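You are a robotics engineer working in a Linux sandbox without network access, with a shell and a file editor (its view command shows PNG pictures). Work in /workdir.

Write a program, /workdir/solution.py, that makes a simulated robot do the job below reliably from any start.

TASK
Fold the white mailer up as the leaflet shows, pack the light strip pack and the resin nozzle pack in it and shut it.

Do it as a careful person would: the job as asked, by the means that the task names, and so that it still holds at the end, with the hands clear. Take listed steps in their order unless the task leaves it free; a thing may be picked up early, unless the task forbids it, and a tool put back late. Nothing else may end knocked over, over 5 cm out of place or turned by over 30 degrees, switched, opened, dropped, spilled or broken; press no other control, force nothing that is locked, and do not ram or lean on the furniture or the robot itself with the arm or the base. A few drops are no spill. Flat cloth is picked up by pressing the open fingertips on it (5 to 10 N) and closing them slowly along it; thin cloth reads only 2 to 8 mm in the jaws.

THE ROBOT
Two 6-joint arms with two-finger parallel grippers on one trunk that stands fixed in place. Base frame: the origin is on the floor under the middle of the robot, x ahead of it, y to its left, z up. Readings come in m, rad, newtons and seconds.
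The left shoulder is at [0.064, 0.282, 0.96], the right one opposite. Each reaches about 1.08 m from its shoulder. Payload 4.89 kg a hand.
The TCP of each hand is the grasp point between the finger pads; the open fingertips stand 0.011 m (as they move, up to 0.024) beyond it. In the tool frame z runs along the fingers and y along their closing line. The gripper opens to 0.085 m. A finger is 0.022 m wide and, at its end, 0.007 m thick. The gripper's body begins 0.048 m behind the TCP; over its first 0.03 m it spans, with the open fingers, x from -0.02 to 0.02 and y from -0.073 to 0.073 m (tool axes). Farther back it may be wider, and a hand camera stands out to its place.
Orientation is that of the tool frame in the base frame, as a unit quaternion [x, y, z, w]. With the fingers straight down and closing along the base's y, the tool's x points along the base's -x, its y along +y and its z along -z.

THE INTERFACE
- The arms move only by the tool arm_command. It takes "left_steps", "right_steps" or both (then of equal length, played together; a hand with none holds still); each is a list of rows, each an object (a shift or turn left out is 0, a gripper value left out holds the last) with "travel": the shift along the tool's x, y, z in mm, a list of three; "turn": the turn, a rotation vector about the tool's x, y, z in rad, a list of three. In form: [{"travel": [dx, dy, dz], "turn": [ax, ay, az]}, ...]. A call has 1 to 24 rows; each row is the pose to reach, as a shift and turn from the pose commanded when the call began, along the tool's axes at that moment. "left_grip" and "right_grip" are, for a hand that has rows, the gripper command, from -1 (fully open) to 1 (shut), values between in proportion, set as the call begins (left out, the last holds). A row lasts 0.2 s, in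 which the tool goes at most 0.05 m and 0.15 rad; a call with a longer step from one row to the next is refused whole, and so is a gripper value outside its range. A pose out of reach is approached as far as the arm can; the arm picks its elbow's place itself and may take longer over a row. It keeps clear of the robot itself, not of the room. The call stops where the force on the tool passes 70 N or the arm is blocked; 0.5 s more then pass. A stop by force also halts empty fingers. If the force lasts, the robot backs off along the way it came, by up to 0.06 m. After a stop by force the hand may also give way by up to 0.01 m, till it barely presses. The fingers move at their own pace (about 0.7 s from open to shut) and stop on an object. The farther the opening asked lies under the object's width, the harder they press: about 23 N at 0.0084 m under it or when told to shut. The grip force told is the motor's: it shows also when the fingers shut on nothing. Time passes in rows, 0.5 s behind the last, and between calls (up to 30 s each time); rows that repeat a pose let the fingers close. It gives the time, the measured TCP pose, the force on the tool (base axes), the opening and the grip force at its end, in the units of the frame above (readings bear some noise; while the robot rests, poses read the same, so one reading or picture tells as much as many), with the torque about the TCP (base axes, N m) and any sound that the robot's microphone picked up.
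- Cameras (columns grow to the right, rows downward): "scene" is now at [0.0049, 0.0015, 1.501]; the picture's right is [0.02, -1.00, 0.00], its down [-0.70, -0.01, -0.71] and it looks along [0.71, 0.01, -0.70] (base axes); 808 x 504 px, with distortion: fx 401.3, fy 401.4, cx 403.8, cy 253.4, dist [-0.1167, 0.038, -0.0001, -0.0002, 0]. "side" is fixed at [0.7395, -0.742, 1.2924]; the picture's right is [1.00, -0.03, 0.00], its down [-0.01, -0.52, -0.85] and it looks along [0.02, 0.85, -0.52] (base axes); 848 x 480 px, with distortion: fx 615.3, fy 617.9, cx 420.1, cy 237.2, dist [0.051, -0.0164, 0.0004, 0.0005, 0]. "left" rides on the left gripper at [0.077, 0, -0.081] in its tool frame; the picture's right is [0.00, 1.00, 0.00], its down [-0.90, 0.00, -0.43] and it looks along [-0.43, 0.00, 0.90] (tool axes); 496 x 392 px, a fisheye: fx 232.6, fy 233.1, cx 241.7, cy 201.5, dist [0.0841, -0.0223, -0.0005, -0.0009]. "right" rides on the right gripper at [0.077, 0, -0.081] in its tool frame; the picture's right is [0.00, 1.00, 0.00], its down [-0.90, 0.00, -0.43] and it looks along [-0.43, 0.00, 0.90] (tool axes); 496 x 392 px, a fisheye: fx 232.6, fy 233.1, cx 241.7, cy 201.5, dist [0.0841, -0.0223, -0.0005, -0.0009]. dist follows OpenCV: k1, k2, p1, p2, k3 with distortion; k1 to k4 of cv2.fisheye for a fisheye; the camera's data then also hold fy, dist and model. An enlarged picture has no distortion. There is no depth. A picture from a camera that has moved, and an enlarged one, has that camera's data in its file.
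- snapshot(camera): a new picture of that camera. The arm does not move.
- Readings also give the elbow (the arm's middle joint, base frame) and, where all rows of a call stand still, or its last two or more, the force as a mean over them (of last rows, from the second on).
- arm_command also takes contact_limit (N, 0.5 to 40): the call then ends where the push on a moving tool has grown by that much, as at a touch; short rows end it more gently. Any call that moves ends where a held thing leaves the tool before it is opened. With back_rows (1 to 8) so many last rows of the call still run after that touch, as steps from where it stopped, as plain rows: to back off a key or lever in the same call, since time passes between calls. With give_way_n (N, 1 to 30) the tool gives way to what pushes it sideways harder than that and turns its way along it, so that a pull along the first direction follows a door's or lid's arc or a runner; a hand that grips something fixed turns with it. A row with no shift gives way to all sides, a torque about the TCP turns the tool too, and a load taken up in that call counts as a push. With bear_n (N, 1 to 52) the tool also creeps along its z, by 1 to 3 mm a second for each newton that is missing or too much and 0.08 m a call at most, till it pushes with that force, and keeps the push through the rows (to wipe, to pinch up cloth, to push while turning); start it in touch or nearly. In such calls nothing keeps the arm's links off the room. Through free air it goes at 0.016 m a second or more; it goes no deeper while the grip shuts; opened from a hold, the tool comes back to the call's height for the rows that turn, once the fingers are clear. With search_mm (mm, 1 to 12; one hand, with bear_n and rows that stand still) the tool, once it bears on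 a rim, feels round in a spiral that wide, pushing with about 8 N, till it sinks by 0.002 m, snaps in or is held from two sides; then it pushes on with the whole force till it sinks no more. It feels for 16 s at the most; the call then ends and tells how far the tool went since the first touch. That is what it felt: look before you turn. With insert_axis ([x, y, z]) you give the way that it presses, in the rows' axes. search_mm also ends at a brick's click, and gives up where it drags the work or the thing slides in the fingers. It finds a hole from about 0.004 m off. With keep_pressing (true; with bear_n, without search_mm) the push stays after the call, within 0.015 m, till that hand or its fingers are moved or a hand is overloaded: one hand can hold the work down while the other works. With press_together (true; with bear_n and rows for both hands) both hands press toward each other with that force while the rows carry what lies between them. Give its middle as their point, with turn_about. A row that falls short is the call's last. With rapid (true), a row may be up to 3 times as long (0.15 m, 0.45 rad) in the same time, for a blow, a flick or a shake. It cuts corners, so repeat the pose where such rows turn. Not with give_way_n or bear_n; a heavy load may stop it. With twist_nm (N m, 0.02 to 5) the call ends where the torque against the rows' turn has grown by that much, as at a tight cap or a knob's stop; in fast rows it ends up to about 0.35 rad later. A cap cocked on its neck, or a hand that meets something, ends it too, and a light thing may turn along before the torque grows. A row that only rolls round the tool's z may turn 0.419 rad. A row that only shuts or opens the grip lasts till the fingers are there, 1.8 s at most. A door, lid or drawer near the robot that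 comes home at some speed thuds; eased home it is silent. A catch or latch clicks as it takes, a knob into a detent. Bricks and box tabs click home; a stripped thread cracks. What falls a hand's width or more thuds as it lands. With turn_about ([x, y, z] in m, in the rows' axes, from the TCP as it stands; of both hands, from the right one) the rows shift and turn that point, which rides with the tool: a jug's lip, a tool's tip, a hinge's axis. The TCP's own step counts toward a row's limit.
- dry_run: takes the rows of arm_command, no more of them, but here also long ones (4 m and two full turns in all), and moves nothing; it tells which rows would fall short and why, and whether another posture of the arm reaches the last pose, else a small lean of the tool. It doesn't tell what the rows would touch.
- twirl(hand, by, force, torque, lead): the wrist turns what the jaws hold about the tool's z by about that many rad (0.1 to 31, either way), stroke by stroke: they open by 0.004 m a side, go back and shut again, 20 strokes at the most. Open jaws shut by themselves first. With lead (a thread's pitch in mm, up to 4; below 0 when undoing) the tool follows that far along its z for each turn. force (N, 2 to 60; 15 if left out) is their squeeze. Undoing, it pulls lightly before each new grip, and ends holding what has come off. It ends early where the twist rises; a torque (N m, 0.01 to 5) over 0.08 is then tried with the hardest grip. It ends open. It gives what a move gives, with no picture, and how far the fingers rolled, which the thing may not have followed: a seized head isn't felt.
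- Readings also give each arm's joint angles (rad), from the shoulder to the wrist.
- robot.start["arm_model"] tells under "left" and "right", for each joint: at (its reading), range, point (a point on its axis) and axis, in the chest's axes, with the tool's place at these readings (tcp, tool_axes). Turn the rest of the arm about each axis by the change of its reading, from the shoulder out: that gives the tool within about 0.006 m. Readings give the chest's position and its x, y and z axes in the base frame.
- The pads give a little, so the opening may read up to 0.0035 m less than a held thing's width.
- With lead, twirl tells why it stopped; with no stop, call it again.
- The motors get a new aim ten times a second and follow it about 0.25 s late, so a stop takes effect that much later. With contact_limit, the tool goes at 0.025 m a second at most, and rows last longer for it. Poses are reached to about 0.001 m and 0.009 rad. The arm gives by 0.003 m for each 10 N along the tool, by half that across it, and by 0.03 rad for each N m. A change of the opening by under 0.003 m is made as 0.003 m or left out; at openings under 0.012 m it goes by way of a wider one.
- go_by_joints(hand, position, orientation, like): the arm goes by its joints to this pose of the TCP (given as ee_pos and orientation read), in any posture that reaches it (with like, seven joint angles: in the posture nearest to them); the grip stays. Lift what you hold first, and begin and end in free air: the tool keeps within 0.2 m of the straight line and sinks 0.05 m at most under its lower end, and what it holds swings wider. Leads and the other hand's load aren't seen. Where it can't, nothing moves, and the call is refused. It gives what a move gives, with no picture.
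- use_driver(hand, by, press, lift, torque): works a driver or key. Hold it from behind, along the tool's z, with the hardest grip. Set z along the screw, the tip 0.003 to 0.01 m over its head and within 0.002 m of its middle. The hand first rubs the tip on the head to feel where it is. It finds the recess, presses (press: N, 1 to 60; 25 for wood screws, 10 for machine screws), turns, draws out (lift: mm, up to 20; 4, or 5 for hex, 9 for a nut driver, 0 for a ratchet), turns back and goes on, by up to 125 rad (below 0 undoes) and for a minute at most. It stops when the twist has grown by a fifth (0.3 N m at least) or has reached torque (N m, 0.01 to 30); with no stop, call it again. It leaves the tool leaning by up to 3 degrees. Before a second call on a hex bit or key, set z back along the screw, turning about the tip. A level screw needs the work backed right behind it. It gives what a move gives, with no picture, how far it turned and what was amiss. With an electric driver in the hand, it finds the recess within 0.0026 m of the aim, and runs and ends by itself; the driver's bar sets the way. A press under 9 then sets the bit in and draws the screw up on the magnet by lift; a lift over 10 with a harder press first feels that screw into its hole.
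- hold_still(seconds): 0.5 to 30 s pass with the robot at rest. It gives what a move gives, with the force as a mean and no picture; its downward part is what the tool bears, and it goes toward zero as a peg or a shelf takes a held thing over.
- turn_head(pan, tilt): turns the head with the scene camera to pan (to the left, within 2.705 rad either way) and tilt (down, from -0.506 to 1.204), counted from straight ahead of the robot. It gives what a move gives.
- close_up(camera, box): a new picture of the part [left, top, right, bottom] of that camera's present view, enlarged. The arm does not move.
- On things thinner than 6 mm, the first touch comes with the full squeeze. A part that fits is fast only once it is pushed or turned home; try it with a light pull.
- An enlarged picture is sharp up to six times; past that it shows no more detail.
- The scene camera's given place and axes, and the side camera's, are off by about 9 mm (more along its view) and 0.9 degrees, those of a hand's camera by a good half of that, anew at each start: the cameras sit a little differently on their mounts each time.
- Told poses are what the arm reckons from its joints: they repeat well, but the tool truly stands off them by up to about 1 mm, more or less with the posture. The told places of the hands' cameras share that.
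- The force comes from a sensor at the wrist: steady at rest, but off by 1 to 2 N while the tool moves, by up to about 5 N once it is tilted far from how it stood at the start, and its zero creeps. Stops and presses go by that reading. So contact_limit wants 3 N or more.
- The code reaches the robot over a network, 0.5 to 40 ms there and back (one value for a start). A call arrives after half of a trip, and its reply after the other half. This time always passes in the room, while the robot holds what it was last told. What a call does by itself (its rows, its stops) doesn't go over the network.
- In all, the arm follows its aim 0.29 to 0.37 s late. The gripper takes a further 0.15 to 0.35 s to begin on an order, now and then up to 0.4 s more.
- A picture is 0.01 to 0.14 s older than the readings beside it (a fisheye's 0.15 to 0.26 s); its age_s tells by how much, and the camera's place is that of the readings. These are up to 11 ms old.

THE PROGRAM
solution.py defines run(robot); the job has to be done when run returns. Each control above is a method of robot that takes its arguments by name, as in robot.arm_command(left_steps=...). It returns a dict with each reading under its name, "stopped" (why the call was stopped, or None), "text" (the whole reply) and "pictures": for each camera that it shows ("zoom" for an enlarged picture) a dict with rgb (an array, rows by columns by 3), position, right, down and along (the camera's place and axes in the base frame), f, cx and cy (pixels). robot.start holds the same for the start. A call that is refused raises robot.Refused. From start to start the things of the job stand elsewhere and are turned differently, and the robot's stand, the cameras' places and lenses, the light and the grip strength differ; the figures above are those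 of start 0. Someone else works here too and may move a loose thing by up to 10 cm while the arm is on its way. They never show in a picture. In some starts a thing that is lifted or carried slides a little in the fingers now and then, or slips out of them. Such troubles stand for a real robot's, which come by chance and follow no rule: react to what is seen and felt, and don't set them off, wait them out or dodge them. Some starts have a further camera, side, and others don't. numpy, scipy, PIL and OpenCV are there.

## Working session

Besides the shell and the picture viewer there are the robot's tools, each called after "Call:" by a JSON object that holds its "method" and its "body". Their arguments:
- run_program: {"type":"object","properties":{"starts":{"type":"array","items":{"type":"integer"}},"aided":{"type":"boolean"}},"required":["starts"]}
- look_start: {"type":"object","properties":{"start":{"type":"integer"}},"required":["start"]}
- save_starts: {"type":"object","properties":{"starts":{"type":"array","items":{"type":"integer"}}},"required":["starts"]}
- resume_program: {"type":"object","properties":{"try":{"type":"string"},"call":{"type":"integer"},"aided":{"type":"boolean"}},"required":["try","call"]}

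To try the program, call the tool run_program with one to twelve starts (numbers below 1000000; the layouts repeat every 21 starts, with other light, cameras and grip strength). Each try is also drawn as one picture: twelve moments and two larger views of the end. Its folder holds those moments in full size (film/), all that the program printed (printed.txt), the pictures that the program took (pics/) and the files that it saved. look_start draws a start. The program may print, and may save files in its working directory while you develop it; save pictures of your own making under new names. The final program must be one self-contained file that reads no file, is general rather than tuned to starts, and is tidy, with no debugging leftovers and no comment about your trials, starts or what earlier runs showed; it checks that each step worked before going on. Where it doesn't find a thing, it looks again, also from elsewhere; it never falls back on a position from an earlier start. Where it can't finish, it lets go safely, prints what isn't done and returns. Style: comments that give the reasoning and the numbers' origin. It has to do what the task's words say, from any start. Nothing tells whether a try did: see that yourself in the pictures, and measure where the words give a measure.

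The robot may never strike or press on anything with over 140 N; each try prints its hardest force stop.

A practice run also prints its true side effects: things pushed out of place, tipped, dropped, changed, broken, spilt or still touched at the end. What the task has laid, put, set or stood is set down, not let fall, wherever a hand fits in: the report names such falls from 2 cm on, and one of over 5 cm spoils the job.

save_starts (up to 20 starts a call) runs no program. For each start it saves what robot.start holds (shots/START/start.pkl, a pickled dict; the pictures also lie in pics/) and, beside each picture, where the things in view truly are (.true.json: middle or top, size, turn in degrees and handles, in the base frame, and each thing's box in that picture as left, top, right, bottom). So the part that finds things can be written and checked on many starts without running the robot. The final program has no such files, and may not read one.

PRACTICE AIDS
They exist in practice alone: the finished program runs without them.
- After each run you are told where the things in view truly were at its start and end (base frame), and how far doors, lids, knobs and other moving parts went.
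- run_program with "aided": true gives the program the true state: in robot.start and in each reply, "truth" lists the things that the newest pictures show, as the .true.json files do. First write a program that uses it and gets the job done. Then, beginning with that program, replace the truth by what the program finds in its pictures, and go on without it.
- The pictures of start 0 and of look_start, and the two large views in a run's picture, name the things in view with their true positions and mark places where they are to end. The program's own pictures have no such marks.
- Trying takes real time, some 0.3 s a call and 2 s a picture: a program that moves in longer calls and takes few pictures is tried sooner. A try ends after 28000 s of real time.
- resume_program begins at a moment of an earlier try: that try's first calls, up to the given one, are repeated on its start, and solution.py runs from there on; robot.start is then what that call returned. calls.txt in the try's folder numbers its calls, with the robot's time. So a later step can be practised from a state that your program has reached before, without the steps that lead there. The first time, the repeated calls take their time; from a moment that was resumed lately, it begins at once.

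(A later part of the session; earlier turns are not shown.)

Call:
{"method": "run_program", "body": {"starts": [20,41,62,9], "aided": true}}

```text
start 20: the program ran to its end; ended at 791 s after 384 calls; force stops 0; side effects: none; picture: runs/080_start20/film.png
truly, at the start (base frame, m): white mailer middle [0.562, 0.62, 0.731], turned 3.0 degrees; light strip pack middle [0.7, 0.292, 0.738], turned -156.0 degrees; white mailer inside top [0.562, 0.624, 0.733], turned 3.0 degrees; resin nozzle pack middle [0.764, 0.414, 0.738], turned -177.0 degrees; white mailer left inner wall middle [0.38, 0.61, 0.731], turned to 0.0 degrees (shut 90.0, open 0.0); white mailer left front ear middle [0.458, 0.532, 0.731], turned to -0.0 degrees (shut 90.0, open 0.0); white mailer left wall top middle [0.412, 0.612, 0.731], turned to 0.0 degrees (shut 90.0, open 0.0); white mailer left outer wall middle [0.445, 0.614, 0.731], turned to -0.0 degrees (shut 90.0, open 0.0); water bottle middle [0.75, -0.17, 0.976], turned -135.0 degrees; white mailer left back ear middle [0.45, 0.696, 0.731], turned to 0.0 degrees (shut 90.0, open 0.0); white mailer front wall middle [0.567, 0.536, 0.731], turned to 0.0 degrees (shut 90.0, open 0.0); white mailer back wall middle [0.558, 0.703, 0.731], turned to -0.0 degrees (shut 90.0, open 0.0); white mailer left lid wing middle [0.456, 0.78, 0.731], turned to 0.0 degrees (shut 90.0, open 0.0); white mailer right front ear middle [0.675, 0.543, 0.731], turned to -0.0 degrees (shut 90.0, open 0.0); white mailer lid middle [0.554, 0.785, 0.731], turned to -0.0 degrees (shut 90.0, open 0.0)
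truly, at the end (base frame, m): white mailer middle [0.413, 0.549, 0.731], turned -48.0 degrees; light strip pack middle [0.897, 0.47, 0.738], turned -135.0 degrees; white mailer inside top [0.416, 0.552, 0.733], turned -48.0 degrees; resin nozzle pack middle [0.834, 0.563, 0.738], turned -135.0 degrees; white mailer front wall middle [0.369, 0.509, 0.76], turned to 79.1 degrees (shut 90.0, open 0.0); white mailer right front ear middle [0.444, 0.461, 0.764], turned to 87.5 degrees (shut 90.0, open 0.0); white mailer left front ear middle [0.328, 0.59, 0.764], turned to 84.3 degrees (shut 90.0, open 0.0); white mailer back wall middle [0.459, 0.59, 0.76], turned to 76.1 degrees (shut 90.0, open 0.0); white mailer right back ear middle [0.5, 0.509, 0.764], turned to 83.1 degrees (shut 90.0, open 0.0); white mailer left back ear middle [0.383, 0.639, 0.764], turned to 84.8 degrees (shut 90.0, open 0.0); white mailer right outer wall middle [0.492, 0.461, 0.732], turned to 0.0 degrees (shut 90.0, open 0.0); white mailer lid middle [0.471, 0.602, 0.84], turned to 2.5 degrees (shut 90.0, open 0.0); white mailer left outer wall middle [0.334, 0.637, 0.732], turned to 0.0 degrees (shut 90.0, open 0.0); white mailer right wall top middle [0.514, 0.437, 0.732], turned to -0.2 degrees (shut 90.0, open 0.0); white mailer right lid wing middle [0.537, 0.528, 0.841], turned to 0.1 degrees (shut 90.0, open 0.0); white mailer left wall top middle [0.312, 0.661, 0.732], turned to -0.1 degrees (shut 90.0, open 0.0)
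truly, parts that move: white mailer left inner wall turns from 90 (shut) to 0 (open) degrees: 0 at the start, 0 to 0.1 on the way, 0.1 at the end; white mailer left front ear turns from 90 (shut) to 0 (open) degrees: -0 at the start, -10 to 143.9 on the way, 84.3 at the end; white mailer left wall top turns from 90 (shut) to 0 (open) degrees: 0 at the start, -0.1 to 0 on the way, -0.1 at the end; white mailer left outer wall turns from 90 (shut) to 0 (open) degrees: -0 at the start, -0 to 2 on the way, 0 at the end; white mailer left back ear turns from 90 (shut) to 0 (open) degrees: 0 at the start, -12.7 to 144.9 on the way, 84.8 at the end; white mailer front wall turns from 90 (shut) to 0 (open) degrees: 0 at the start, 0 to 139.7 on the way, 79.1 at the end; white mailer back wall turns from 90 (shut) to 0 (open) degrees: -0 at the start, -0 to 142.2 on the way, 76.1 at the end; white mailer left lid wing turns from 90 (shut) to 0 (open) degrees: 0 at the start, 0 to 0.2 on the way, 0.2 at the end
While trying to fold the right front ear: the fingers find no room beside the resin nozzle pack.
While trying to fold and lock the right wall: a hand was stopped (out of reach).
While trying to fold and lock the right wall: a hand was stopped (out of reach).
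While trying to fold and lock the right wall: a hand was stopped (out of reach).
While trying to fold and lock the right wall: a hand was stopped (out of reach).

start 41: the program ran to its end; ended at 542 s after 239 calls; force stops 0; side effects: none; picture: runs/080_start41/film.png
truly, at the start (base frame, m): white mailer middle [0.562, 0.62, 0.731], turned 3.0 degrees; light strip pack middle [0.7, 0.292, 0.738], turned -156.0 degrees; white mailer inside top [0.562, 0.624, 0.733], turned 3.0 degrees; resin nozzle pack middle [0.764, 0.414, 0.738], turned -177.0 degrees; white mailer left front ear middle [0.458, 0.532, 0.731], turned to -0.0 degrees (shut 90.0, open 0.0); water bottle cap middle [0.75, -0.17, 1.051], turned -135.0 degrees; water bottle middle [0.75, -0.17, 0.976], turned -135.0 degrees; white mailer left wall top middle [0.412, 0.612, 0.731], turned to 0.0 degrees (shut 90.0, open 0.0); white mailer left outer wall middle [0.445, 0.614, 0.731], turned to -0.0 degrees (shut 90.0, open 0.0); white mailer left inner wall middle [0.38, 0.61, 0.731], turned to 0.0 degrees (shut 90.0, open 0.0); white mailer front wall middle [0.567, 0.536, 0.731], turned to 0.0 degrees (shut 90.0, open 0.0); white mailer left back ear middle [0.45, 0.696, 0.731], turned to 0.0 degrees (shut 90.0, open 0.0); white mailer back wall middle [0.558, 0.703, 0.731], turned to -0.0 degrees (shut 90.0, open 0.0); white mailer right front ear middle [0.675, 0.543, 0.731], turned to -0.0 degrees (shut 90.0, open 0.0); white mailer left lid wing middle [0.456, 0.78, 0.731], turned to 0.0 degrees (shut 90.0, open 0.0); white mailer right outer wall middle [0.68, 0.625, 0.731], turned to -0.0 degrees (shut 90.0, open 0.0)
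truly, at the end (base frame, m): white mailer middle [0.432, 0.506, 0.732], turned -75.0 degrees; light strip pack middle [0.7, 0.292, 0.738], turned -156.0 degrees; white mailer inside top [0.436, 0.507, 0.733], turned -75.0 degrees; resin nozzle pack middle [0.764, 0.414, 0.738], turned -177.0 degrees; water bottle middle [0.75, -0.17, 0.976], turned -135.0 degrees; blue polish bottle middle [-0.039, 1.057, 0.767], turned -45.0 degrees; water bottle cap middle [0.75, -0.17, 1.051], turned -135.0 degrees; yellow paint jar middle [0.7, -0.233, 0.69], turned -60.0 degrees; rinsing glass middle [0.849, -0.269, 0.938], turned -135.0 degrees; duster middle [0.262, 0.991, 0.746], its own corners [[0.156, 1.033, 0.733], [0.266, 1.058, 0.733], [0.288, 0.884, 0.733], [0.282, 1.006, 0.747]], 27% lying open; paint drawer middle [0.761, -0.238, 0.698], slid to 0.0 (shut 0.0, open 0.33)
truly, parts that move: white mailer left front ear turns from 90 (shut) to 0 (open) degrees: -0 at the start, -16.3 to -0 on the way, -5.2 at the end; white mailer left wall top turns from 90 (shut) to 0 (open) degrees: 0 at the start, -0.1 to 0 on the way, -0.1 at the end; white mailer left outer wall turns from 90 (shut) to 0 (open) degrees: -0 at the start, -0 to 1 on the way, -0 at the end; white mailer left inner wall turns from 90 (shut) to 0 (open) degrees: 0 at the start, 0 to 0.1 on the way, 0.1 at the end; white mailer front wall turns from 90 (shut) to 0 (open) degrees: 0 at the start, 0 to 142.1 on the way, 79.6 at the end; white mailer left back ear turns from 90 (shut) to 0 (open) degrees: 0 at the start, -13.1 to 0.1 on the way, -1.2 at the end; white mailer back wall turns from 90 (shut) to 0 (open) degrees: -0 at the start, -0 to 142.4 on the way, 76.6 at the end; white mailer right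 front ear turns from 90 (shut) to 0 (open) degrees: -0 at the start, -16.3 to 148.4 on the way, 86.9 at the end
While trying to fold the left back ear: a hand was stopped (out of reach).
While trying to fold the left back ear: a hand was stopped (out of reach).
While trying to fold the left back ear: a hand was stopped (out of reach).
While trying to fold the left back ear: a hand was stopped (out of reach).
Not done: fold the left back ear; fold the left front ear; fold and lock the right wall; fold and lock the left wall; pack the light strip pack; pack the resin nozzle pack; fold the lid's right wing; fold the lid's left wing; shut the lid

start 62: the program ran to its end; ended at 823 s after 368 calls; force stops 0; side effects: none; picture: runs/080_start62/film.png
truly, at the start (base frame, m): white mailer middle [0.562, 0.62, 0.731], turned 3.0 degrees; light strip pack middle [0.7, 0.292, 0.738], turned -156.0 degrees; white mailer inside top [0.562, 0.624, 0.733], turned 3.0 degrees; resin nozzle pack middle [0.764, 0.414, 0.738], turned -177.0 degrees; water bottle cap middle [0.75, -0.17, 1.051], turned -135.0 degrees; water bottle middle [0.75, -0.17, 0.976], turned -135.0 degrees; white mailer left front ear middle [0.458, 0.532, 0.731], turned to -0.0 degrees (shut 90.0, open 0.0); white mailer left outer wall middle [0.445, 0.614, 0.731], turned to -0.0 degrees (shut 90.0, open 0.0); white mailer front wall middle [0.567, 0.536, 0.731], turned to 0.0 degrees (shut 90.0, open 0.0); white mailer left wall top middle [0.412, 0.612, 0.731], turned to 0.0 degrees (shut 90.0, open 0.0); white mailer left inner wall middle [0.38, 0.61, 0.731], turned to 0.0 degrees (shut 90.0, open 0.0); white mailer left back ear middle [0.45, 0.696, 0.731], turned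 to 0.0 degrees (shut 90.0, open 0.0); white mailer back wall middle [0.558, 0.703, 0.731], turned to -0.0 degrees (shut 90.0, open 0.0); white mailer right front ear middle [0.675, 0.543, 0.731], turned to -0.0 degrees (shut 90.0, open 0.0); white mailer right outer wall middle [0.68, 0.625, 0.731], turned to -0.0 degrees (shut 90.0, open 0.0); white mailer left lid wing middle [0.456, 0.78, 0.731], turned to 0.0 degrees (shut 90.0, open 0.0)
truly, at the end (base frame, m): white mailer middle [0.402, 0.542, 0.731], turned -42.0 degrees; light strip pack middle [0.927, 0.503, 0.738], turned -135.0 degrees; white mailer inside top [0.405, 0.545, 0.733], turned -42.0 degrees; resin nozzle pack middle [0.835, 0.567, 0.738], turned -135.0 degrees; water bottle middle [0.75, -0.17, 0.976], turned -135.0 degrees; blue polish bottle middle [-0.039, 1.057, 0.767], turned -45.0 degrees; water bottle cap middle [0.75, -0.17, 1.051], turned -135.0 degrees; hull grey paint jar cap middle [0.643, -0.318, 0.707], turned -60.0 degrees; hull grey paint jar middle [0.643, -0.318, 0.69], turned -60.0 degrees; yellow paint jar middle [0.7, -0.233, 0.69], turned -60.0 degrees; rinsing glass middle [0.849, -0.269, 0.938], turned -135.0 degrees; duster middle [0.262, 0.991, 0.746], its own corners [[0.156, 1.033, 0.733], [0.266, 1.058, 0.733], [0.288, 0.884, 0.733], [0.282, 1.006, 0.747]], 27% lying open; paint drawer middle [0.761, -0.238, 0.698], slid to 0.0 (shut 0.0, open 0.33); blue paint jar cap middle [0.785, -0.177, 0.707], turned -60.0 degrees
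truly, parts that move: white mailer left front ear turns from 90 (shut) to 0 (open) degrees: -0 at the start, -13.9 to 145.8 on the way, 85.4 at the end; white mailer left outer wall turns from 90 (shut) to 0 (open) degrees: -0 at the start, -0 to 1.3 on the way, 0.3 at the end; white mailer front wall turns from 90 (shut) to 0 (open) degrees: 0 at the start, 0 to 141.5 on the way, 79.4 at the end; white mailer left wall top turns from 90 (shut) to 0 (open) degrees: 0 at the start, -0.1 to 0 on the way, -0.1 at the end; white mailer left inner wall turns from 90 (shut) to 0 (open) degrees: 0 at the start, 0 to 0.1 on the way, 0.1 at the end; white mailer left back ear turns from 90 (shut) to 0 (open) degrees: 0 at the start, -11.9 to 145.6 on the way, 85.3 at the end; white mailer back wall turns from 90 (shut) to 0 (open) degrees: -0 at the start, -0 to 141.8 on the way, 74.8 at the end; white mailer right front ear turns from 90 (shut) to 0 (open) degrees: -0 at the start, -13.9 to 148.2 on the way, 86.8 at the end
While trying to fold and lock the right wall: a hand was stopped (out of reach).
While trying to fold and lock the right wall: a hand was stopped (out of reach).
While trying to fold and lock the right wall: a hand was stopped (out of reach).
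While trying to fold and lock the right wall: a hand was stopped (out of reach).
Not done: fold and lock the right wall; fold and lock the left wall; pack the light strip pack; pack the resin nozzle pack; fold the lid's right wing; fold the lid's left wing; shut the lid

start 9: the program ran to its end; ended at 622 s after 356 calls; force stops 0; side effects: pk cloth was pushed out of place; mailer back is still touched; picture: runs/080_start9/film.png
truly, at the start (base frame, m): white mailer middle [0.765, 0.146, 0.733], turned -25.0 degrees; light strip pack middle [0.693, -0.212, 0.738], turned -21.0 degrees; white mailer inside top [0.767, 0.149, 0.735], turned -25.0 degrees; resin nozzle pack middle [0.712, -0.092, 0.738], turned -15.0 degrees; white mailer left wall top middle [0.629, 0.21, 0.733], turned to -0.2 degrees (shut 90.0, open 0.0); white mailer left inner wall middle [0.599, 0.223, 0.733], turned to -0.1 degrees (shut 90.0, open 0.0); white mailer left outer wall middle [0.658, 0.196, 0.733], turned to -1.1 degrees (shut 90.0, open 0.0); white mailer left back ear middle [0.702, 0.266, 0.735], turned to 0.0 degrees (shut 90.0, open 0.0); white mailer left front ear middle [0.632, 0.118, 0.733], turned to -0.0 degrees (shut 90.0, open 0.0); white mailer left lid wing middle [0.746, 0.338, 0.738], turned to 0.1 degrees (shut 90.0, open 0.0); white mailer back wall middle [0.801, 0.222, 0.734], turned to 1.1 degrees (shut 90.0, open 0.0); white mailer front wall middle [0.73, 0.071, 0.732], turned to 0.3 degrees (shut 90.0, open 0.0); white mailer lid middle [0.835, 0.296, 0.738], turned to 0.8 degrees (shut 90.0, open 0.0); white mailer tuck flap middle [0.868, 0.366, 0.741], turned to 0.1 degrees (shut 90.0, open 0.0); white mailer right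 back ear middle [0.898, 0.174, 0.734], turned to -0.0 degrees (shut 90.0, open 0.0); white mailer right outer wall middle [0.872, 0.096, 0.732], turned to 0.6 degrees (shut 90.0, open 0.0)
truly, at the end (base frame, m): white mailer middle [0.604, 0.036, 0.732], turned -84.0 degrees; light strip pack middle [0.689, -0.27, 0.738], turned 1.0 degrees; white mailer inside top [0.608, 0.037, 0.733], turned -84.0 degrees; resin nozzle pack middle [0.819, -0.277, 0.738], turned 1.0 degrees; white mailer back wall middle [0.687, 0.044, 0.731], turned to 0.2 degrees (shut 90.0, open 0.0); white mailer right back ear middle [0.696, -0.064, 0.732], turned to 1.2 degrees (shut 90.0, open 0.0); white mailer lid middle [0.769, 0.052, 0.733], turned to 2.1 degrees (shut 90.0, open 0.0); white mailer right lid wing middle [0.779, -0.046, 0.733], turned to -0.3 degrees (shut 90.0, open 0.0); white mailer right outer wall middle [0.616, -0.081, 0.732], turned to 0.1 degrees (shut 90.0, open 0.0); white mailer right wall top middle [0.619, -0.114, 0.732], turned to 0.1 degrees (shut 90.0, open 0.0); white mailer left back ear middle [0.675, 0.152, 0.732], turned to 1.1 degrees (shut 90.0, open 0.0); white mailer tuck flap middle [0.846, 0.06, 0.736], turned to -1.4 degrees (shut 90.0, open 0.0); white mailer left lid wing middle [0.759, 0.15, 0.734], turned to 1.6 degrees (shut 90.0, open 0.0); white mailer right inner wall middle [0.622, -0.146, 0.732], turned to 0.0 degrees (shut 90.0, open 0.0); white mailer front wall middle [0.521, 0.028, 0.732], turned to -0.1 degrees (shut 90.0, open 0.0); white mailer right front ear middle [0.533, -0.08, 0.732], turned to 0.2 degrees (shut 90.0, open 0.0)
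truly, parts that move: white mailer left wall top turns from 90 (shut) to 0 (open) degrees: -0.2 at the start, -0.2 to 0.7 on the way, -0 at the end; white mailer left inner wall turns from 90 (shut) to 0 (open) degrees: -0.1 at the start, -0.1 to 0.4 on the way, -0 at the end; white mailer left outer wall turns from 90 (shut) to 0 (open) degrees: -1.1 at the start, -1.1 to 1.4 on the way, 0.1 at the end; white mailer left back ear turns from 90 (shut) to 0 (open) degrees: 0 at the start, 0 to 1.6 on the way, 1.1 at the end; white mailer left front ear turns from 90 (shut) to 0 (open) degrees: -0 at the start, -0 to 0.9 on the way, 0.2 at the end; white mailer left lid wing turns from 90 (shut) to 0 (open) degrees: 0.1 at the start, -0.9 to 2.1 on the way, 1.6 at the end; white mailer back wall turns from 90 (shut) to 0 (open) degrees: 1.1 at the start, 0 to 3.3 on the way, 0.2 at the end; white mailer front wall turns from 90 (shut) to 0 (open) degrees: 0.3 at the start, -0.1 to 1.3 on the way, -0.1 at the end
While trying to lay the blank at the table's edge: the mailer has been moved.
While trying to lay the blank at the table's edge: the mailer has been moved.
While trying to lay the blank at the table's edge: the mailer has been moved.
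While trying to fold the front and back walls: the mailer has been moved.
While trying to fold the front and back walls: the mailer has been moved.
```

```bash
cd /workdir; cat dev/lg.sh; for r in 080_start20 080_start41 080_start62; do echo "#### $r"; grep -n "out of reach" runs/$r/calls.log | cut -c1-420; grep -n "TROUBLE\|station\|goal\|^==" runs/$r/full.log | cut -c1-220; done
```

```text
#!/bin/bash
# short log: drops uneventful looks
for r in "$@"; do echo "##### $r"; python3 - "$r" <<'PY'
import sys,re
for l in open(f'/workdir/runs/{sys.argv[1]}/full.log'):
    l=l.rstrip()
    if l.startswith('  felt'): continue
    m=re.match(r'  look #\d+ ([\d.]+) moved \[ *(-?\d+) +(-?\d+)\] (-?[\d.]+) \| box \[ *(-?\d+) +(-?\d+) +(-?\d+)\] (-?\d+) t(\d+) (.*)\| ?(.*)',l)
    if m:
        g=m.groups()
        if float(g[0])>=0.8 and max(abs(int(g[i])) for i in (1,2,4,5))<3 and abs(float(g[3]))<1 and abs(int(g[7]))<2 and not g[9].strip(): continue
    print(re.sub(r' +',' ',l).replace('| box','|')[:200])
PY
done
#### 080_start20
233:#340 t=723.4 [-1] n=11 {} {} e=[[0.0, 0.0, 0.0]] F=[[1.0, 1.0, -1.0], [0.0, -1.0, 2.0]] | left hand out of reach, approached as far as the arm can: row 8 (row 8: the arm would meet the robot's body; short by 0.006 m and 0.017 rad) hardest press of base, trunk or arm so far: 68 N
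239:#354 t=746.1 [1] n=14 {} {'contact_limit': 8} e=[[0.0, 0.0, 0.0]] F=[[1.0, 1.0, -1.0], [0.0, -0.0, 0.0]] | right hand out of reach, approached as far as the arm can: row 11 (row 11: joint 3 at its end (1 is at the shoulder); short by 0.006 m and 0.0 rad) hardest press of base, trunk or arm so far: 68 N
246:#369 t=769.0 [1] n=14 {} {'contact_limit': 8} e=[[0.0, 0.0, 0.0]] F=[[1.0, 1.0, -1.0], [-0.0, -0.0, 0.0]] | right hand out of reach, approached as far as the arm can: row 11 (row 11: joint 3 at its end (1 is at the shoulder); short by 0.006 m and 0.0 rad) hardest press of base, trunk or arm so far: 68 N
252:#383 t=791.0 [1] n=14 {} {'contact_limit': 8} e=[[0.0, 0.0, 0.0]] F=[[1.0, 1.0, -0.0], [-0.0, -1.0, 0.0]] | right hand out of reach, approached as far as the arm can: row 11 (row 11: joint 3 at its end (1 is at the shoulder); short by 0.006 m and 0.0 rad) hardest press of base, trunk or arm so far: 68 N
1:== lay the blank at the table's edge #1 t=0 real 5 
5:  goal [  22. -238.] 0 [ -40.6  -18.8   23.9 -254.6 -254.6 -254.6]
14:  station [  23.7 -226.6] 0.0 [ -45.3  -22.4   12.5 -257.7 -257.7 -257.7]
17:== fold the front and back walls #64 t=120 real 171 {'yaw': 44.6, 'left': 342.2, 'front': 639.7, 'right': -337.3, 'back': 1068.7}
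19:  station [  22.9 -225.9] -0.5 [ -43.   -19.1   11.5 -254.1 -254.1 -254.1]
34:== fold the right back ear #122 t=267 real 410 
36:  goal [  62. -283.] -60 [26.5 24.2 15. ]
39:  station [  61.2 -282.4] -60.3 [26.8 23.3 13.4]
44:== fold the right front ear #154 t=351 real 534 
46:  goal [  22. -343.] -15 [21.8 21.8  5.8]
54:TROUBLE the fingers find no room beside the resin nozzle pack ['ear:1611', 'station:1111', 'shift:1121', 'clear_packs:1328', 'pick:1266']
56:== fold the right front ear #199 t=433 real 625 
58:  goal [  22. -343.] -15 [21.8 21.8  5.8]
66:  station [  22.  -341.3] -15.6 [22.9 22.9  8.8]
71:== fold the left back ear #253 t=548 real 754 
73:  goal [  62. -238.] 0 [-79.6 -58.7  22.4]
76:  station [  62.5 -239.7] -0.6 [-77.6 -55.8  24.6]
83:== fold the left front ear #287 t=626 real 858 
87:  goal [ 122. -253.] -15 [-83.3 -38.8  25.1]
92:  station [ 121.8 -254.1] -15.7 [-80.4 -34.8  27.7]
101:== fold and lock the right wall #332 t=703 real 959 
103:  goal [  22. -238.] 0 [ 23.9 -10.6]
105:TROUBLE a hand was stopped (out of reach) ['side_wall:1654', 'raise_side:1644', 'station:1111', 'shift:1122', 'slide:1145', 'go:822', 'move:277']
107:== fold and lock the right wall #346 t=736 real 994 
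109:  goal [  22. -238.] 0 [ 23.9 -10.6]
113:TROUBLE a hand was stopped (out of reach) ['side_wall:1654', 'raise_side:1644', 'station:1111', 'shift:1122', 'slide:1142', 'feel_to:894', 'go:822', 'move:277']
115:== fold and lock the right wall #360 t=758 real 1013 
117:  goal [  22. -238.] 0 [ 23.9 -10.6]
121:TROUBLE a hand was stopped (out of reach) ['side_wall:1654', 'raise_side:1644', 'station:1111', 'shift:1122', 'slide:1142', 'feel_to:894', 'go:822', 'move:277']
123:== fold and lock the right wall #375 t=782 real 1034 
125:  goal [  22. -238.] 0 [ 23.9 -10.6]
129:TROUBLE a hand was stopped (out of reach) ['side_wall:1654', 'raise_side:1644', 'station:1111', 'shift:1122', 'slide:1142', 'feel_to:894', 'go:822', 'move:277']
#### 080_start41
140:#195 t=448.8 [-1] n=14 {} {'contact_limit': 8} e=[[0.0, 0.0, 0.0]] F=[[-0.0, 0.0, 0.0], [0.0, 1.0, 0.0]] | left hand out of reach, approached as far as the arm can: row 13 (row 13: the arm would meet the robot's body; short by 0.004 m and 0.0 rad)
148:#207 t=475.4 [-1] n=13 {} {'contact_limit': 8} e=[[0.0, 0.0, 0.0]] F=[[0.0, -0.0, 1.0], [0.0, 1.0, -0.0]] | left hand out of reach, approached as far as the arm can: row 13 (row 13: the arm would meet the robot's body; short by 0.006 m and 0.0 rad)
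156:#219 t=500.8 [-1] n=13 {} {'contact_limit': 8} e=[[0.0, 0.0, 0.0]] F=[[0.0, -0.0, 0.0], [0.0, 1.0, 0.0]] | left hand out of reach, approached as far as the arm can: row 12 (row 12: the arm would meet the robot's body; short by 0.004 m and 0.0 rad)
165:#232 t=527.8 [-1] n=14 {} {'contact_limit': 8} e=[[0.0, 0.0, 0.0]] F=[[0.0, 0.0, 0.0], [-0.0, 1.0, -0.0]] | left hand out of reach, approached as far as the arm can: row 13 (row 13: the arm would meet the robot's body; short by 0.007 m and 0.0 rad)
1:== lay the blank at the table's edge #1 t=0 real 5 
5:  goal [  22. -238.] 0 [ -42.4  -21.4   23.9 -257.6 -257.6 -257.6]
14:  station [  23.2 -227.9] -0.4 [ -44.7  -22.    13.6 -257.4 -257.4 -257.4]
17:== fold the front and back walls #65 t=119 real 170 {'yaw': 45.0, 'left': 336.4, 'front': 641.2, 'right': -341.6, 'back': 1073.2}
19:  station [  23.  -226.8] -0.7 [ -43.5  -20.2   12.2 -255.2 -255.2 -255.2]
34:== fold the right back ear #124 t=264 real 412 
36:  goal [  42. -283.] -60 [20.4 14.4  6.5]
39:  station [  41.3 -283.2] -60.2 [19.8 13.8  6. ]
44:== fold the right front ear #156 t=347 real 531 
46:  goal [  22. -283.] -30 [14.4 16.9 20.3]
49:  station [  21.9 -283.3] -30.5 [12.6 14.9 18.7]
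54:== fold the left back ear #188 t=430 real 643 
56:  goal [  62. -238.] 0 [-81.5 -61.4  22.2]
58:TROUBLE a hand was stopped (out of reach) ['ear:1611', 'station:1111', 'shift:1122', 'slide:1142', 'feel_to:894', 'go:822', 'move:277']
60:== fold the left back ear #202 t=464 real 671 
62:  goal [  62. -238.] 0 [-81.5 -61.4  22.2]
64:TROUBLE a hand was stopped (out of reach) ['ear:1611', 'station:1111', 'shift:1122', 'slide:1142', 'feel_to:894', 'go:822', 'move:277']
66:== fold the left back ear #214 t=490 real 689 
68:  goal [  62. -238.] 0 [-81.5 -61.4  22.2]
70:TROUBLE a hand was stopped (out of reach) ['ear:1611', 'station:1111', 'shift:1122', 'slide:1142', 'feel_to:894', 'go:822', 'move:277']
72:== fold the left back ear #226 t=515 real 709 
74:  goal [  62. -238.] 0 [-81.5 -61.4  22.2]
76:TROUBLE a hand was stopped (out of reach) ['ear:1611', 'station:1111', 'shift:1122', 'slide:1142', 'feel_to:894', 'go:822', 'move:277']
#### 080_start62
185:#254 t=594.3 [-1] n=11 {} {} e=[[0.0, 0.0, 0.0]] F=[[0.0, -0.0, -1.0], [1.0, 1.0, 0.0]] | left hand out of reach, approached as far as the arm can: row 9 (row 9: the arm would meet the robot's body; short by 0.007 m and 0.017 rad)
250:#342 t=767.0 [-1] n=13 {} {'contact_limit': 8} e=[[0.0, 0.0, 0.0]] F=[[0.0, 1.0, -1.0], [1.0, 1.0, -0.0]] | left hand out of reach, approached as far as the arm can: row 12 (row 12: the arm would meet the robot's body; short by 0.007 m and 0.0 rad)
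256:#352 t=789.1 [-1] n=14 {} {'contact_limit': 8} e=[[0.0, 0.0, 0.0]] F=[[1.0, 0.0, -1.0], [1.0, -0.0, -0.0]] | left hand out of reach, approached as far as the arm can: row 12 (row 12: the arm would meet the robot's body; short by 0.004 m and 0.0 rad)
262:#362 t=810.6 [-1] n=13 {} {'contact_limit': 8} e=[[0.0, 0.0, 0.0]] F=[[2.0, 1.0, -1.0], [0.0, 0.0, -0.0]] | left hand out of reach, approached as far as the arm can: row 12 (row 12: the arm would meet the robot's body; short by 0.007 m and 0.0 rad)
1:== lay the blank at the table's edge #1 t=0 real 4 
5:  goal [  22. -238.] 0 [ -43.1  -22.6   23.9 -258.9 -258.9 -258.9]
14:  station [  23.2 -228.3] 0.6 [ -48.7  -28.3   13.9 -264.6 -264.6 -264.6]
17:== fold the front and back walls #64 t=118 real 165 {'yaw': 45.2, 'left': 333.5, 'front': 641.4, 'right': -346.0, 'back': 1073.4}
19:  station [  22.9 -226.8] 0.1 [ -47.1  -25.7   12.8 -261.7 -261.7 -261.7]
34:== fold the right back ear #122 t=262 real 392 
36:  goal [  42. -283.] -60 [20.9 14.9  7.2]
39:  station [  41.7 -283. ] -60.1 [20.7 14.7  6.9]
44:== fold the right front ear #154 t=344 real 510 
46:  goal [  22. -283.] -30 [15.5 18.  21.5]
49:  station [  23.1 -283. ] -30.2 [14.9 17.2 21. ]
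54:== fold the left back ear #186 t=425 real 622 
56:  goal [  62. -238.] 0 [-82.2 -62.5  21.6]
59:  station [  61.6 -237.5] 0.3 [-83.2 -64.1  20.2]
64:== fold the left front ear #217 t=502 real 714 
66:  goal [ 122. -253.] -15 [-86.  -42.6  22.6]
69:  station [ 122.6 -252.3] -14.8 [-87.4 -44.2  21.3]
74:== fold and lock the right wall #246 t=574 real 803 
76:  goal [  22. -238.] 0 [23.9 -8.6]
78:TROUBLE a hand was stopped (out of reach) ['side_wall:1654', 'raise_side:1644', 'station:1111', 'shift:1122', 'slide:1145', 'go:822', 'move:277']
80:== fold and lock the right wall #260 t=607 real 840 
82:  goal [  22. -238.] 0 [23.9 -8.6]
85:  station [  23.2 -237.1] -0.0 [23. -8.]
92:  goal [  62. -328.] -30 [21.5]
104:TROUBLE a hand was stopped (out of reach) ['side_wall:1659', 'station:1111', 'shift:1122', 'slide:1142', 'feel_to:894', 'go:822', 'move:277']
106:== fold and lock the right wall #348 t=780 real 1011 
108:  goal [  62. -328.] -30 [21.5]
110:TROUBLE a hand was stopped (out of reach) ['side_wall:1659', 'station:1111', 'shift:1122', 'slide:1142', 'feel_to:894', 'go:822', 'move:277']
112:== fold and lock the right wall #358 t=802 real 1027 
114:  goal [  62. -328.] -30 [21.5]
116:TROUBLE a hand was stopped (out of reach) ['side_wall:1659', 'station:1111', 'shift:1122', 'slide:1142', 'feel_to:894', 'go:822', 'move:277']
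```

```bash
cd /workdir && grep -n "hardest press" runs/080_start20/calls.log | head -3 | cut -c1-400; grep -l "hardest press" runs/07*/calls.log runs/06*/calls.log runs/080*/calls.log 2>/dev/null; dev/lg.sh 080_start20 | sed -n 1,75p | cut -c1-190
```

```text
133:#188 t=414.7 [-1] n=6 {-1: 66} {} e=[[1.8, -0.5, 5.2]] F=[[1.0, 1.0, -1.0], [0.0, -1.0, -0.0]] | the left forearm leant on something, up to 34 N hardest press of base, trunk or arm so far: 34 N
134:#189 t=415.7 [-1] n=2 {} {} e=[[0.0, 0.0, 0.0]] F=[[1.0, 1.0, -1.0], [0.0, -1.0, -0.0]] | the left forearm leant on something, up to 34 N hardest press of base, trunk or arm so far: 34 N
135:#191 t=416.6 [-1] n=1 {} {} e=[[2.5, 0.1, 4.0]] F=[[1.0, 1.0, -1.0], [0.0, -1.0, 0.0]] | the left forearm leant on something, up to 61 N hardest press of base, trunk or arm so far: 61 N
runs/080_start20/calls.log
##### 080_start20
== lay the blank at the table's edge #1 t=0 real 5
 look #18 0.96 moved [0 0] 0.0 | [ 0 12 1] 1 t0 |
 calibrated [561.4 619.5 733.1 2.6] [-0.72, -0.37, 0.79, -1.06, 3.21, 9.43, 0.2, -0.55, -0.11, -3.39, -7.87, 0.41] ['0.96', '0.94', '0.95', '0.95'] box [ 1 1 -2] 0 t0
 goal [ 22. -238.] 0 [ -40.6 -18.8 23.9 -254.6 -254.6 -254.6]
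 look #35 0.98 moved [11 1] 5.0 | [ 1 1 -1] 0 t0 |
 look #50 0.95 moved [-3 2] 2.0 | [ 0 0 -1] 0 t0 |
 station [ 23.7 -226.6] 0.0 [ -45.3 -22.4 12.5 -257.7 -257.7 -257.7]
 calibrated [390.4 548.2 733.8 -45.8] [-0.71, -0.54, 1.04, -0.14, 3.76, 9.15, 0.57, -0.03, 0.01, -12.94, -0.46, 0.32] ['0.96', '0.89', '0.98', '0.95'] box [ 1 0 -2] 1 t0
== fold the front and back walls #64 t=120 real 171 {'yaw': 44.6, 'left': 342.2, 'front': 639.7, 'right': -337.3, 'back': 1068.7}
 station [ 22.9 -225.9] -0.5 [ -43. -19.1 11.5 -254.1 -254.1 -254.1]
 base up: #77 t=150 [ 34 4 140] F [ 0 -2 -3] w0 box [ 1 38 49] 1 t72 back=72 front=9
 look #88 0.94 moved [ 0 -1] 0.0 | [ 2 1 -3] 1 t0 back=32 front=1 | back:31/32
 over 151.0 147.1: #94 t=190 [ 30 -26 29] F [ 3 -6 4] w0 box [ 2 2 -3] 1 t0 front=140 Rfe=-10 Lfe=-10
 look #98 0.98 moved [0 1] 0.4 | [ 1 1 -3] 0 t0 front=83 Lfe=-1 Rfe=-1 | front:83/83
 over 149.2 147.3: #115 t=243 [44 7 43] F [-1 4 6] w0 box [ 1 0 -2] 0 t0 Lbe=-9 lid=8 back=141 Rbe=-9
 look #119 0.85 moved [ 0 -1] 0.4 | [ 1 1 -2] 0 t0 Rbe=-1 Lbe=-1 back=84 lid=1 | back:84/84
== fold the right back ear #122 t=267 real 410
 goal [ 62. -283.] -60 [26.5 24.2 15. ]
 station [ 61.2 -282.4] -60.3 [26.8 23.3 13.4]
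 look #138 0.92 moved [0 0] -0.0 | [ 0 2 -2] 1 t0 back=80 |
 look #151 0.87 moved [0 0] -0.0 | [ 0 2 -1] 1 t0 Rbe=83 | Rbe:84/83
== fold the right front ear #154 t=351 real 534
 goal [ 22. -343.] -15 [21.8 21.8 5.8]
 light strip pack #163 true [168. 299. 5.] 40 t0 ['0.4 [166.9 298.5] 40']
 light strip pack #166 true [168. 299. 5.] 40 t0 ['0.4 [166.9 298.6] 40']
 grip 48.0 3.5: #170 t=380 [-165 301 9] F [0 1 1] w48 box [-1 1 -2] 1 t0 back=77
 grip 47.7 6.6: #173 t=384 [-165 301 9] F [-1 0 1] w48 box [-1 1 -2] 1 t0
 resin nozzle pack #187 true [ 35. 328. 5.] 19 t0 ['0.4 [ 33.3 328.5] 18']
 resin nozzle pack #190 true [ 35. 328. 5.] 19 t0 ['0.4 [ 33.3 328.1] 18']
TROUBLE the fingers find no room beside the resin nozzle pack ['ear:1611', 'station:1111', 'shift:1121', 'clear_packs:1328', 'pick:1266']
 trouble: #193 t=418 [718 200 232] F [-1 0 -1] w0 box [ 0 1 11] -0 t13 lid=9 tuck=74 back=68 Lout=2
== fold the right front ear #199 t=433 real 625
 look #201 0.74 moved [ 0 -2] -0.5 | [ 0 2 -2] 0 t0 |
 goal [ 22. -343.] -15 [21.8 21.8 5.8]
 resin nozzle pack #207 true [ 32. 330. 5.] 19 t0 ['0.4 [ 30.7 330.3] 19']
 resin nozzle pack #210 true [ 32. 330. 5.] 19 t0 ['0.3 [ 30.7 330.4] 19']
 grip 47.7 3.0: #214 t=454 [-30 334 10] F [-1 1 0] w48 box [ 0 2 -2] 0 t0 lid=4 back=72 tuck=41 Lout=0
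 grip 47.7 6.3: #217 t=458 [-30 334 10] F [-1 1 0] w48 box [ 0 2 -2] 0 t0
 look #225 0.74 moved [0 0] 0.0 | [ 0 2 -2] 0 t0 |
 look #228 0.77 moved [0 0] -0.1 | [ 0 2 -2] 0 t0 | tuck:2/41
 station [ 22. -341.3] -15.6 [22.9 22.9 8.8]
 look #238 0.81 moved [0 0] -0.0 | [ 1 2 -2] 1 t0 front=82 | tuck:2/41
 look #250 0.76 moved [0 0] 0.0 | [ 1 2 -1] 1 t0 Rfe=88 | Rfe:93/88
== fold the left back ear #253 t=548 real 754
 goal [ 62. -238.] 0 [-79.6 -58.7 22.4]
 look #258 0.87 moved [0 0] -0.0 | [ 1 2 -1] 1 t0 front=78 | tuck:2/41
 look #265 0.79 moved [2 1] -0.6 | [ 1 1 -2] -0 t0 |
 station [ 62.5 -239.7] -0.6 [-77.6 -55.8 24.6]
 look #267 0.78 moved [0 0] -0.0 | [ 1 1 -2] 0 t0 | tuck:1/41
 look #271 0.78 moved [0 0] 0.1 | [ 1 0 -1] 1 t0 | tuck:2/41
 look #280 0.53 moved [0 0] -0.2 | [ 1 0 -1] 1 t0 Lbe=85 | Lbe:90/85
 look #282 0.53 moved [0 0] -0.2 | [ 1 0 -1] 1 t0 | Lbe:90/85
 look #284 0.53 moved [0 0] -0.2 | [ 1 0 -1] 1 t0 | Lbe:90/85
== fold the left front ear #287 t=626 real 858
 look #289 0.58 moved [0 0] 0.0 | [ 1 1 -1] 0 t0 |
 look #291 0.58 moved [0 0] 0.0 | [ 1 1 -1] 0 t0 |
 look #293 0.58 moved [0 0] 0.0 | [ 1 1 -1] 0 t0 |
 goal [ 122. -253.] -15 [-83.3 -38.8 25.1]
 look #296 0.97 moved [0 0] -0.0 | [ 1 1 -1] 0 t0 back=80 | tuck:2/41 Lbe:90/85
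 look #303 0.67 moved [1 0] -0.7 | [ 0 1 -2] 0 t0 |
 look #305 0.67 moved [1 0] -0.7 | [ 0 1 -2] 0 t0 |
 look #307 0.67 moved [1 0] -0.7 | [ 0 1 -2] 0 t0 |
 station [ 121.8 -254.1] -15.7 [-80.4 -34.8 27.7]
 look #309 0.69 moved [0 0] 0.0 | [ 0 1 -2] 0 t0 back=78 | tuck:2/41
 look #313 0.68 moved [0 0] -0.0 | [ 0 1 -1] 0 t0 | tuck:2/41
 look #315 0.68 moved [0 0] -0.0 | [ 0 1 -1] 0 t0 | tuck:2/41
 look #317 0.68 moved [0 0] -0.0 | [ 0 1 -1] 0 t0 | tuck:2/41
 look #325 0.62 moved [0 1] -0.3 | [ 1 1 -1] 0 t0 Lfe=84 | Lfe:90/84
 look #327 0.62 moved [0 1] -0.3 | [ 1 1 -1] 0 t0 | Lfe:90/84
 look #329 0.62 moved [0 1] -0.3 | [ 1 1 -1] 0 t0 | Lfe:90/84
== fold and lock the right wall #332 t=703 real 959
 look #334 0.70 moved [1 0] 0.0 | [ 0 1 -2] 0 t0 |
 goal [ 22. -238.] 0 [ 23.9 -10.6]
TROUBLE a hand was stopped (out of reach) ['side_wall:1654', 'raise_side:1644', 'station:1111', 'shift:1122', 'slide:1145', 'go:822', 'move:277']
```

```bash
cd /workdir && dev/lg.sh 080_start62 | sed -n 8,80p | cut -c1-170
```

```text
 station [ 23.2 -228.3] 0.6 [ -48.7 -28.3 13.9 -264.6 -264.6 -264.6]
 calibrated [392.2 547. 733.2 -44.7] [-0.15, -0.05, -0.15, -3.11, 0.97, -0.81, 0.5, 0.48, -0.61, 5.72, -0.88, -9.67] ['0.95', '0.88', '0.98', '0.95'] box [ 1 0 -1] -0 t0
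== fold the front and back walls #64 t=118 real 165 {'yaw': 45.2, 'left': 333.5, 'front': 641.4, 'right': -346.0, 'back': 1073.4}
 station [ 22.9 -226.8] 0.1 [ -47.1 -25.7 12.8 -261.7 -261.7 -261.7]
 base up: #77 t=150 [ 34 5 140] F [ 1 -4 0] w0 box [ 1 37 50] 1 t72 back=72 front=10
 look #88 0.98 moved [ 0 -1] 0.0 | [ 1 -1 -2] -0 t0 back=32 front=1 | back:31/32
 over 150.6 147.2: #94 t=186 [ 30 -26 29] F [ 2 -7 7] w0 box [ 1 0 -2] -0 t0 front=141 Rfe=-13 Lfe=-13
 look #98 0.98 moved [0 1] 0.1 | [ 0 -1 -2] -1 t0 front=84 Lfe=-1 Rfe=-1 | front:84/84
 over 147.9 146.6: #115 t=238 [45 7 43] F [-1 2 8] w0 box [ 1 -1 -1] 0 t0 Lbe=-9 lid=8 back=141 Rbe=-9
 look #119 0.87 moved [ 0 -1] 0.2 | [ 1 0 -1] 0 t0 Rbe=-1 Lbe=-1 back=83 lid=1 | back:84/83
== fold the right back ear #122 t=262 real 392
 goal [ 42. -283.] -60 [20.9 14.9 7.2]
 station [ 41.7 -283. ] -60.1 [20.7 14.7 6.9]
 look #138 0.90 moved [0 0] -0.0 | [ 1 1 -1] -0 t0 back=80 |
 look #151 0.88 moved [0 0] -0.0 | [ 1 1 -1] -0 t0 Rbe=85 | Rbe:86/85
== fold the right front ear #154 t=344 real 510
 goal [ 22. -283.] -30 [15.5 18. 21.5]
 look #160 0.93 moved [0 0] -0.0 | [ 1 0 -1] -0 t0 back=78 |
 station [ 23.1 -283. ] -30.2 [14.9 17.2 21. ]
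 look #183 0.91 moved [0 0] 0.0 | [ 1 0 -1] -0 t0 Rfe=87 | Rfe:88/87
== fold the left back ear #186 t=425 real 622
 goal [ 62. -238.] 0 [-82.2 -62.5 21.6]
 look #192 0.95 moved [0 0] -0.0 | [ 1 0 -1] -0 t0 front=80 |
 station [ 61.6 -237.5] 0.3 [-83.2 -64.1 20.2]
 look #201 0.94 moved [0 0] -0.0 | [ 1 -1 -2] -1 t0 back=75 |
 look #214 0.88 moved [0 0] 0.0 | [ 2 -1 -1] -1 t0 Lbe=85 | Lbe:90/85
== fold the left front ear #217 t=502 real 714
 goal [ 122. -253.] -15 [-86. -42.6 22.6]
 look #222 0.99 moved [0 0] -0.0 | [ 1 0 -1] -0 t0 back=78 |
 station [ 122.6 -252.3] -14.8 [-87.4 -44.2 21.3]
 look #231 0.84 moved [0 0] 0.0 | [ 2 0 -2] -0 t0 lid=-0 back=76 |
 look #243 0.83 moved [0 1] -0.1 | [ 2 0 -1] -0 t0 Lfe=85 | Lfe:90/85
== fold and lock the right wall #246 t=574 real 803
 goal [ 22. -238.] 0 [23.9 -8.6]
TROUBLE a hand was stopped (out of reach) ['side_wall:1654', 'raise_side:1644', 'station:1111', 'shift:1122', 'slide:1145', 'go:822', 'move:277']
 trouble: #255 t=594 [ 562 -491 234] F [ 0 0 -1] w40 box [ 3 8 -1] -1 t0
== fold and lock the right wall #260 t=607 real 840
 look #262 0.92 moved [2 8] -0.6 | [ 1 -1 -2] 0 t0 |
 goal [ 22. -238.] 0 [23.9 -8.6]
 station [ 23.2 -237.1] -0.0 [23. -8.]
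 side up: #284 t=661 [ 94 -15 87] F [ 3 -1 -1] w0 box [ 0 4 -2] 3 t0 Rin=5 Rtop=7 Rfe=92 Rout=91 Rbe=91
 look #287 0.96 moved [-1 5] 3.1 | [ 0 -1 -2] -0 t0 Rin=1 Rtop=1 Rfe=87 | Rout:48/nan
 goal [ 62. -328.] -30 [21.5]
 light strip pack #297 true [390. 10. 5.] -24 t0 ['0.4 [389.8 11.8] -24']
 light strip pack #300 true [390. 10. 5.] -24 t0 ['0.3 [389.9 11.7] -24']
 grip 47.6 3.6: #304 t=694 [-391 15 9] F [-1 1 1] w48 box [ 1 -1 -2] -0 t0 Rout=48 Rbe=85
 grip 47.6 5.1: #307 t=699 [-391 15 9] F [-1 1 1] w48 box [ 1 -1 -2] -0 t0
 resin nozzle pack #321 true [357. 144. 5.] -45 t0 ['0.5 [356.9 145.3] -45', '11.1 [526.6 2.7] 75']
 resin nozzle pack #324 true [357. 144. 5.] -45 t0 ['0.4 [356.8 145.3] -45']
 grip 47.6 3.3: #328 t=737 [-359 147 9] F [0 0 1] w48 box [ 1 -1 -2] -0 t0
 grip 47.6 4.7: #331 t=741 [-359 147 9] F [0 0 1] w48 box [ 1 -1 -2] -0 t0
TROUBLE a hand was stopped (out of reach) ['side_wall:1659', 'station:1111', 'shift:1122', 'slide:1142', 'feel_to:894', 'go:822', 'move:277']
 trouble: #343 t=767 [ 538 -523 234] F [-1 1 -1] w0 box [ 1 -1 -2] -0 t0
== fold and lock the right wall #348 t=780 real 1011
 goal [ 62. -328.] -30 [21.5]
TROUBLE a hand was stopped (out of reach) ['side_wall:1659', 'station:1111', 'shift:1122', 'slide:1142', 'feel_to:894', 'go:822', 'move:277']
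 trouble: #353 t=789 [ 539 -525 232] F [ 1 1 -1] w16 box [ 1 -1 -2] -0 t0
== fold and lock the right wall #358 t=802 real 1027
 goal [ 62. -328.] -30 [21.5]
TROUBLE a hand was stopped (out of reach) ['side_wall:1659', 'station:1111', 'shift:1122', 'slide:1142', 'feel_to:894', 'go:822', 'move:277']
 trouble: #363 t=811 [ 539 -525 233] F [ 1 2 -1] w32 box [ 1 -1 -2] -0 t0
END #368 real 1045
```

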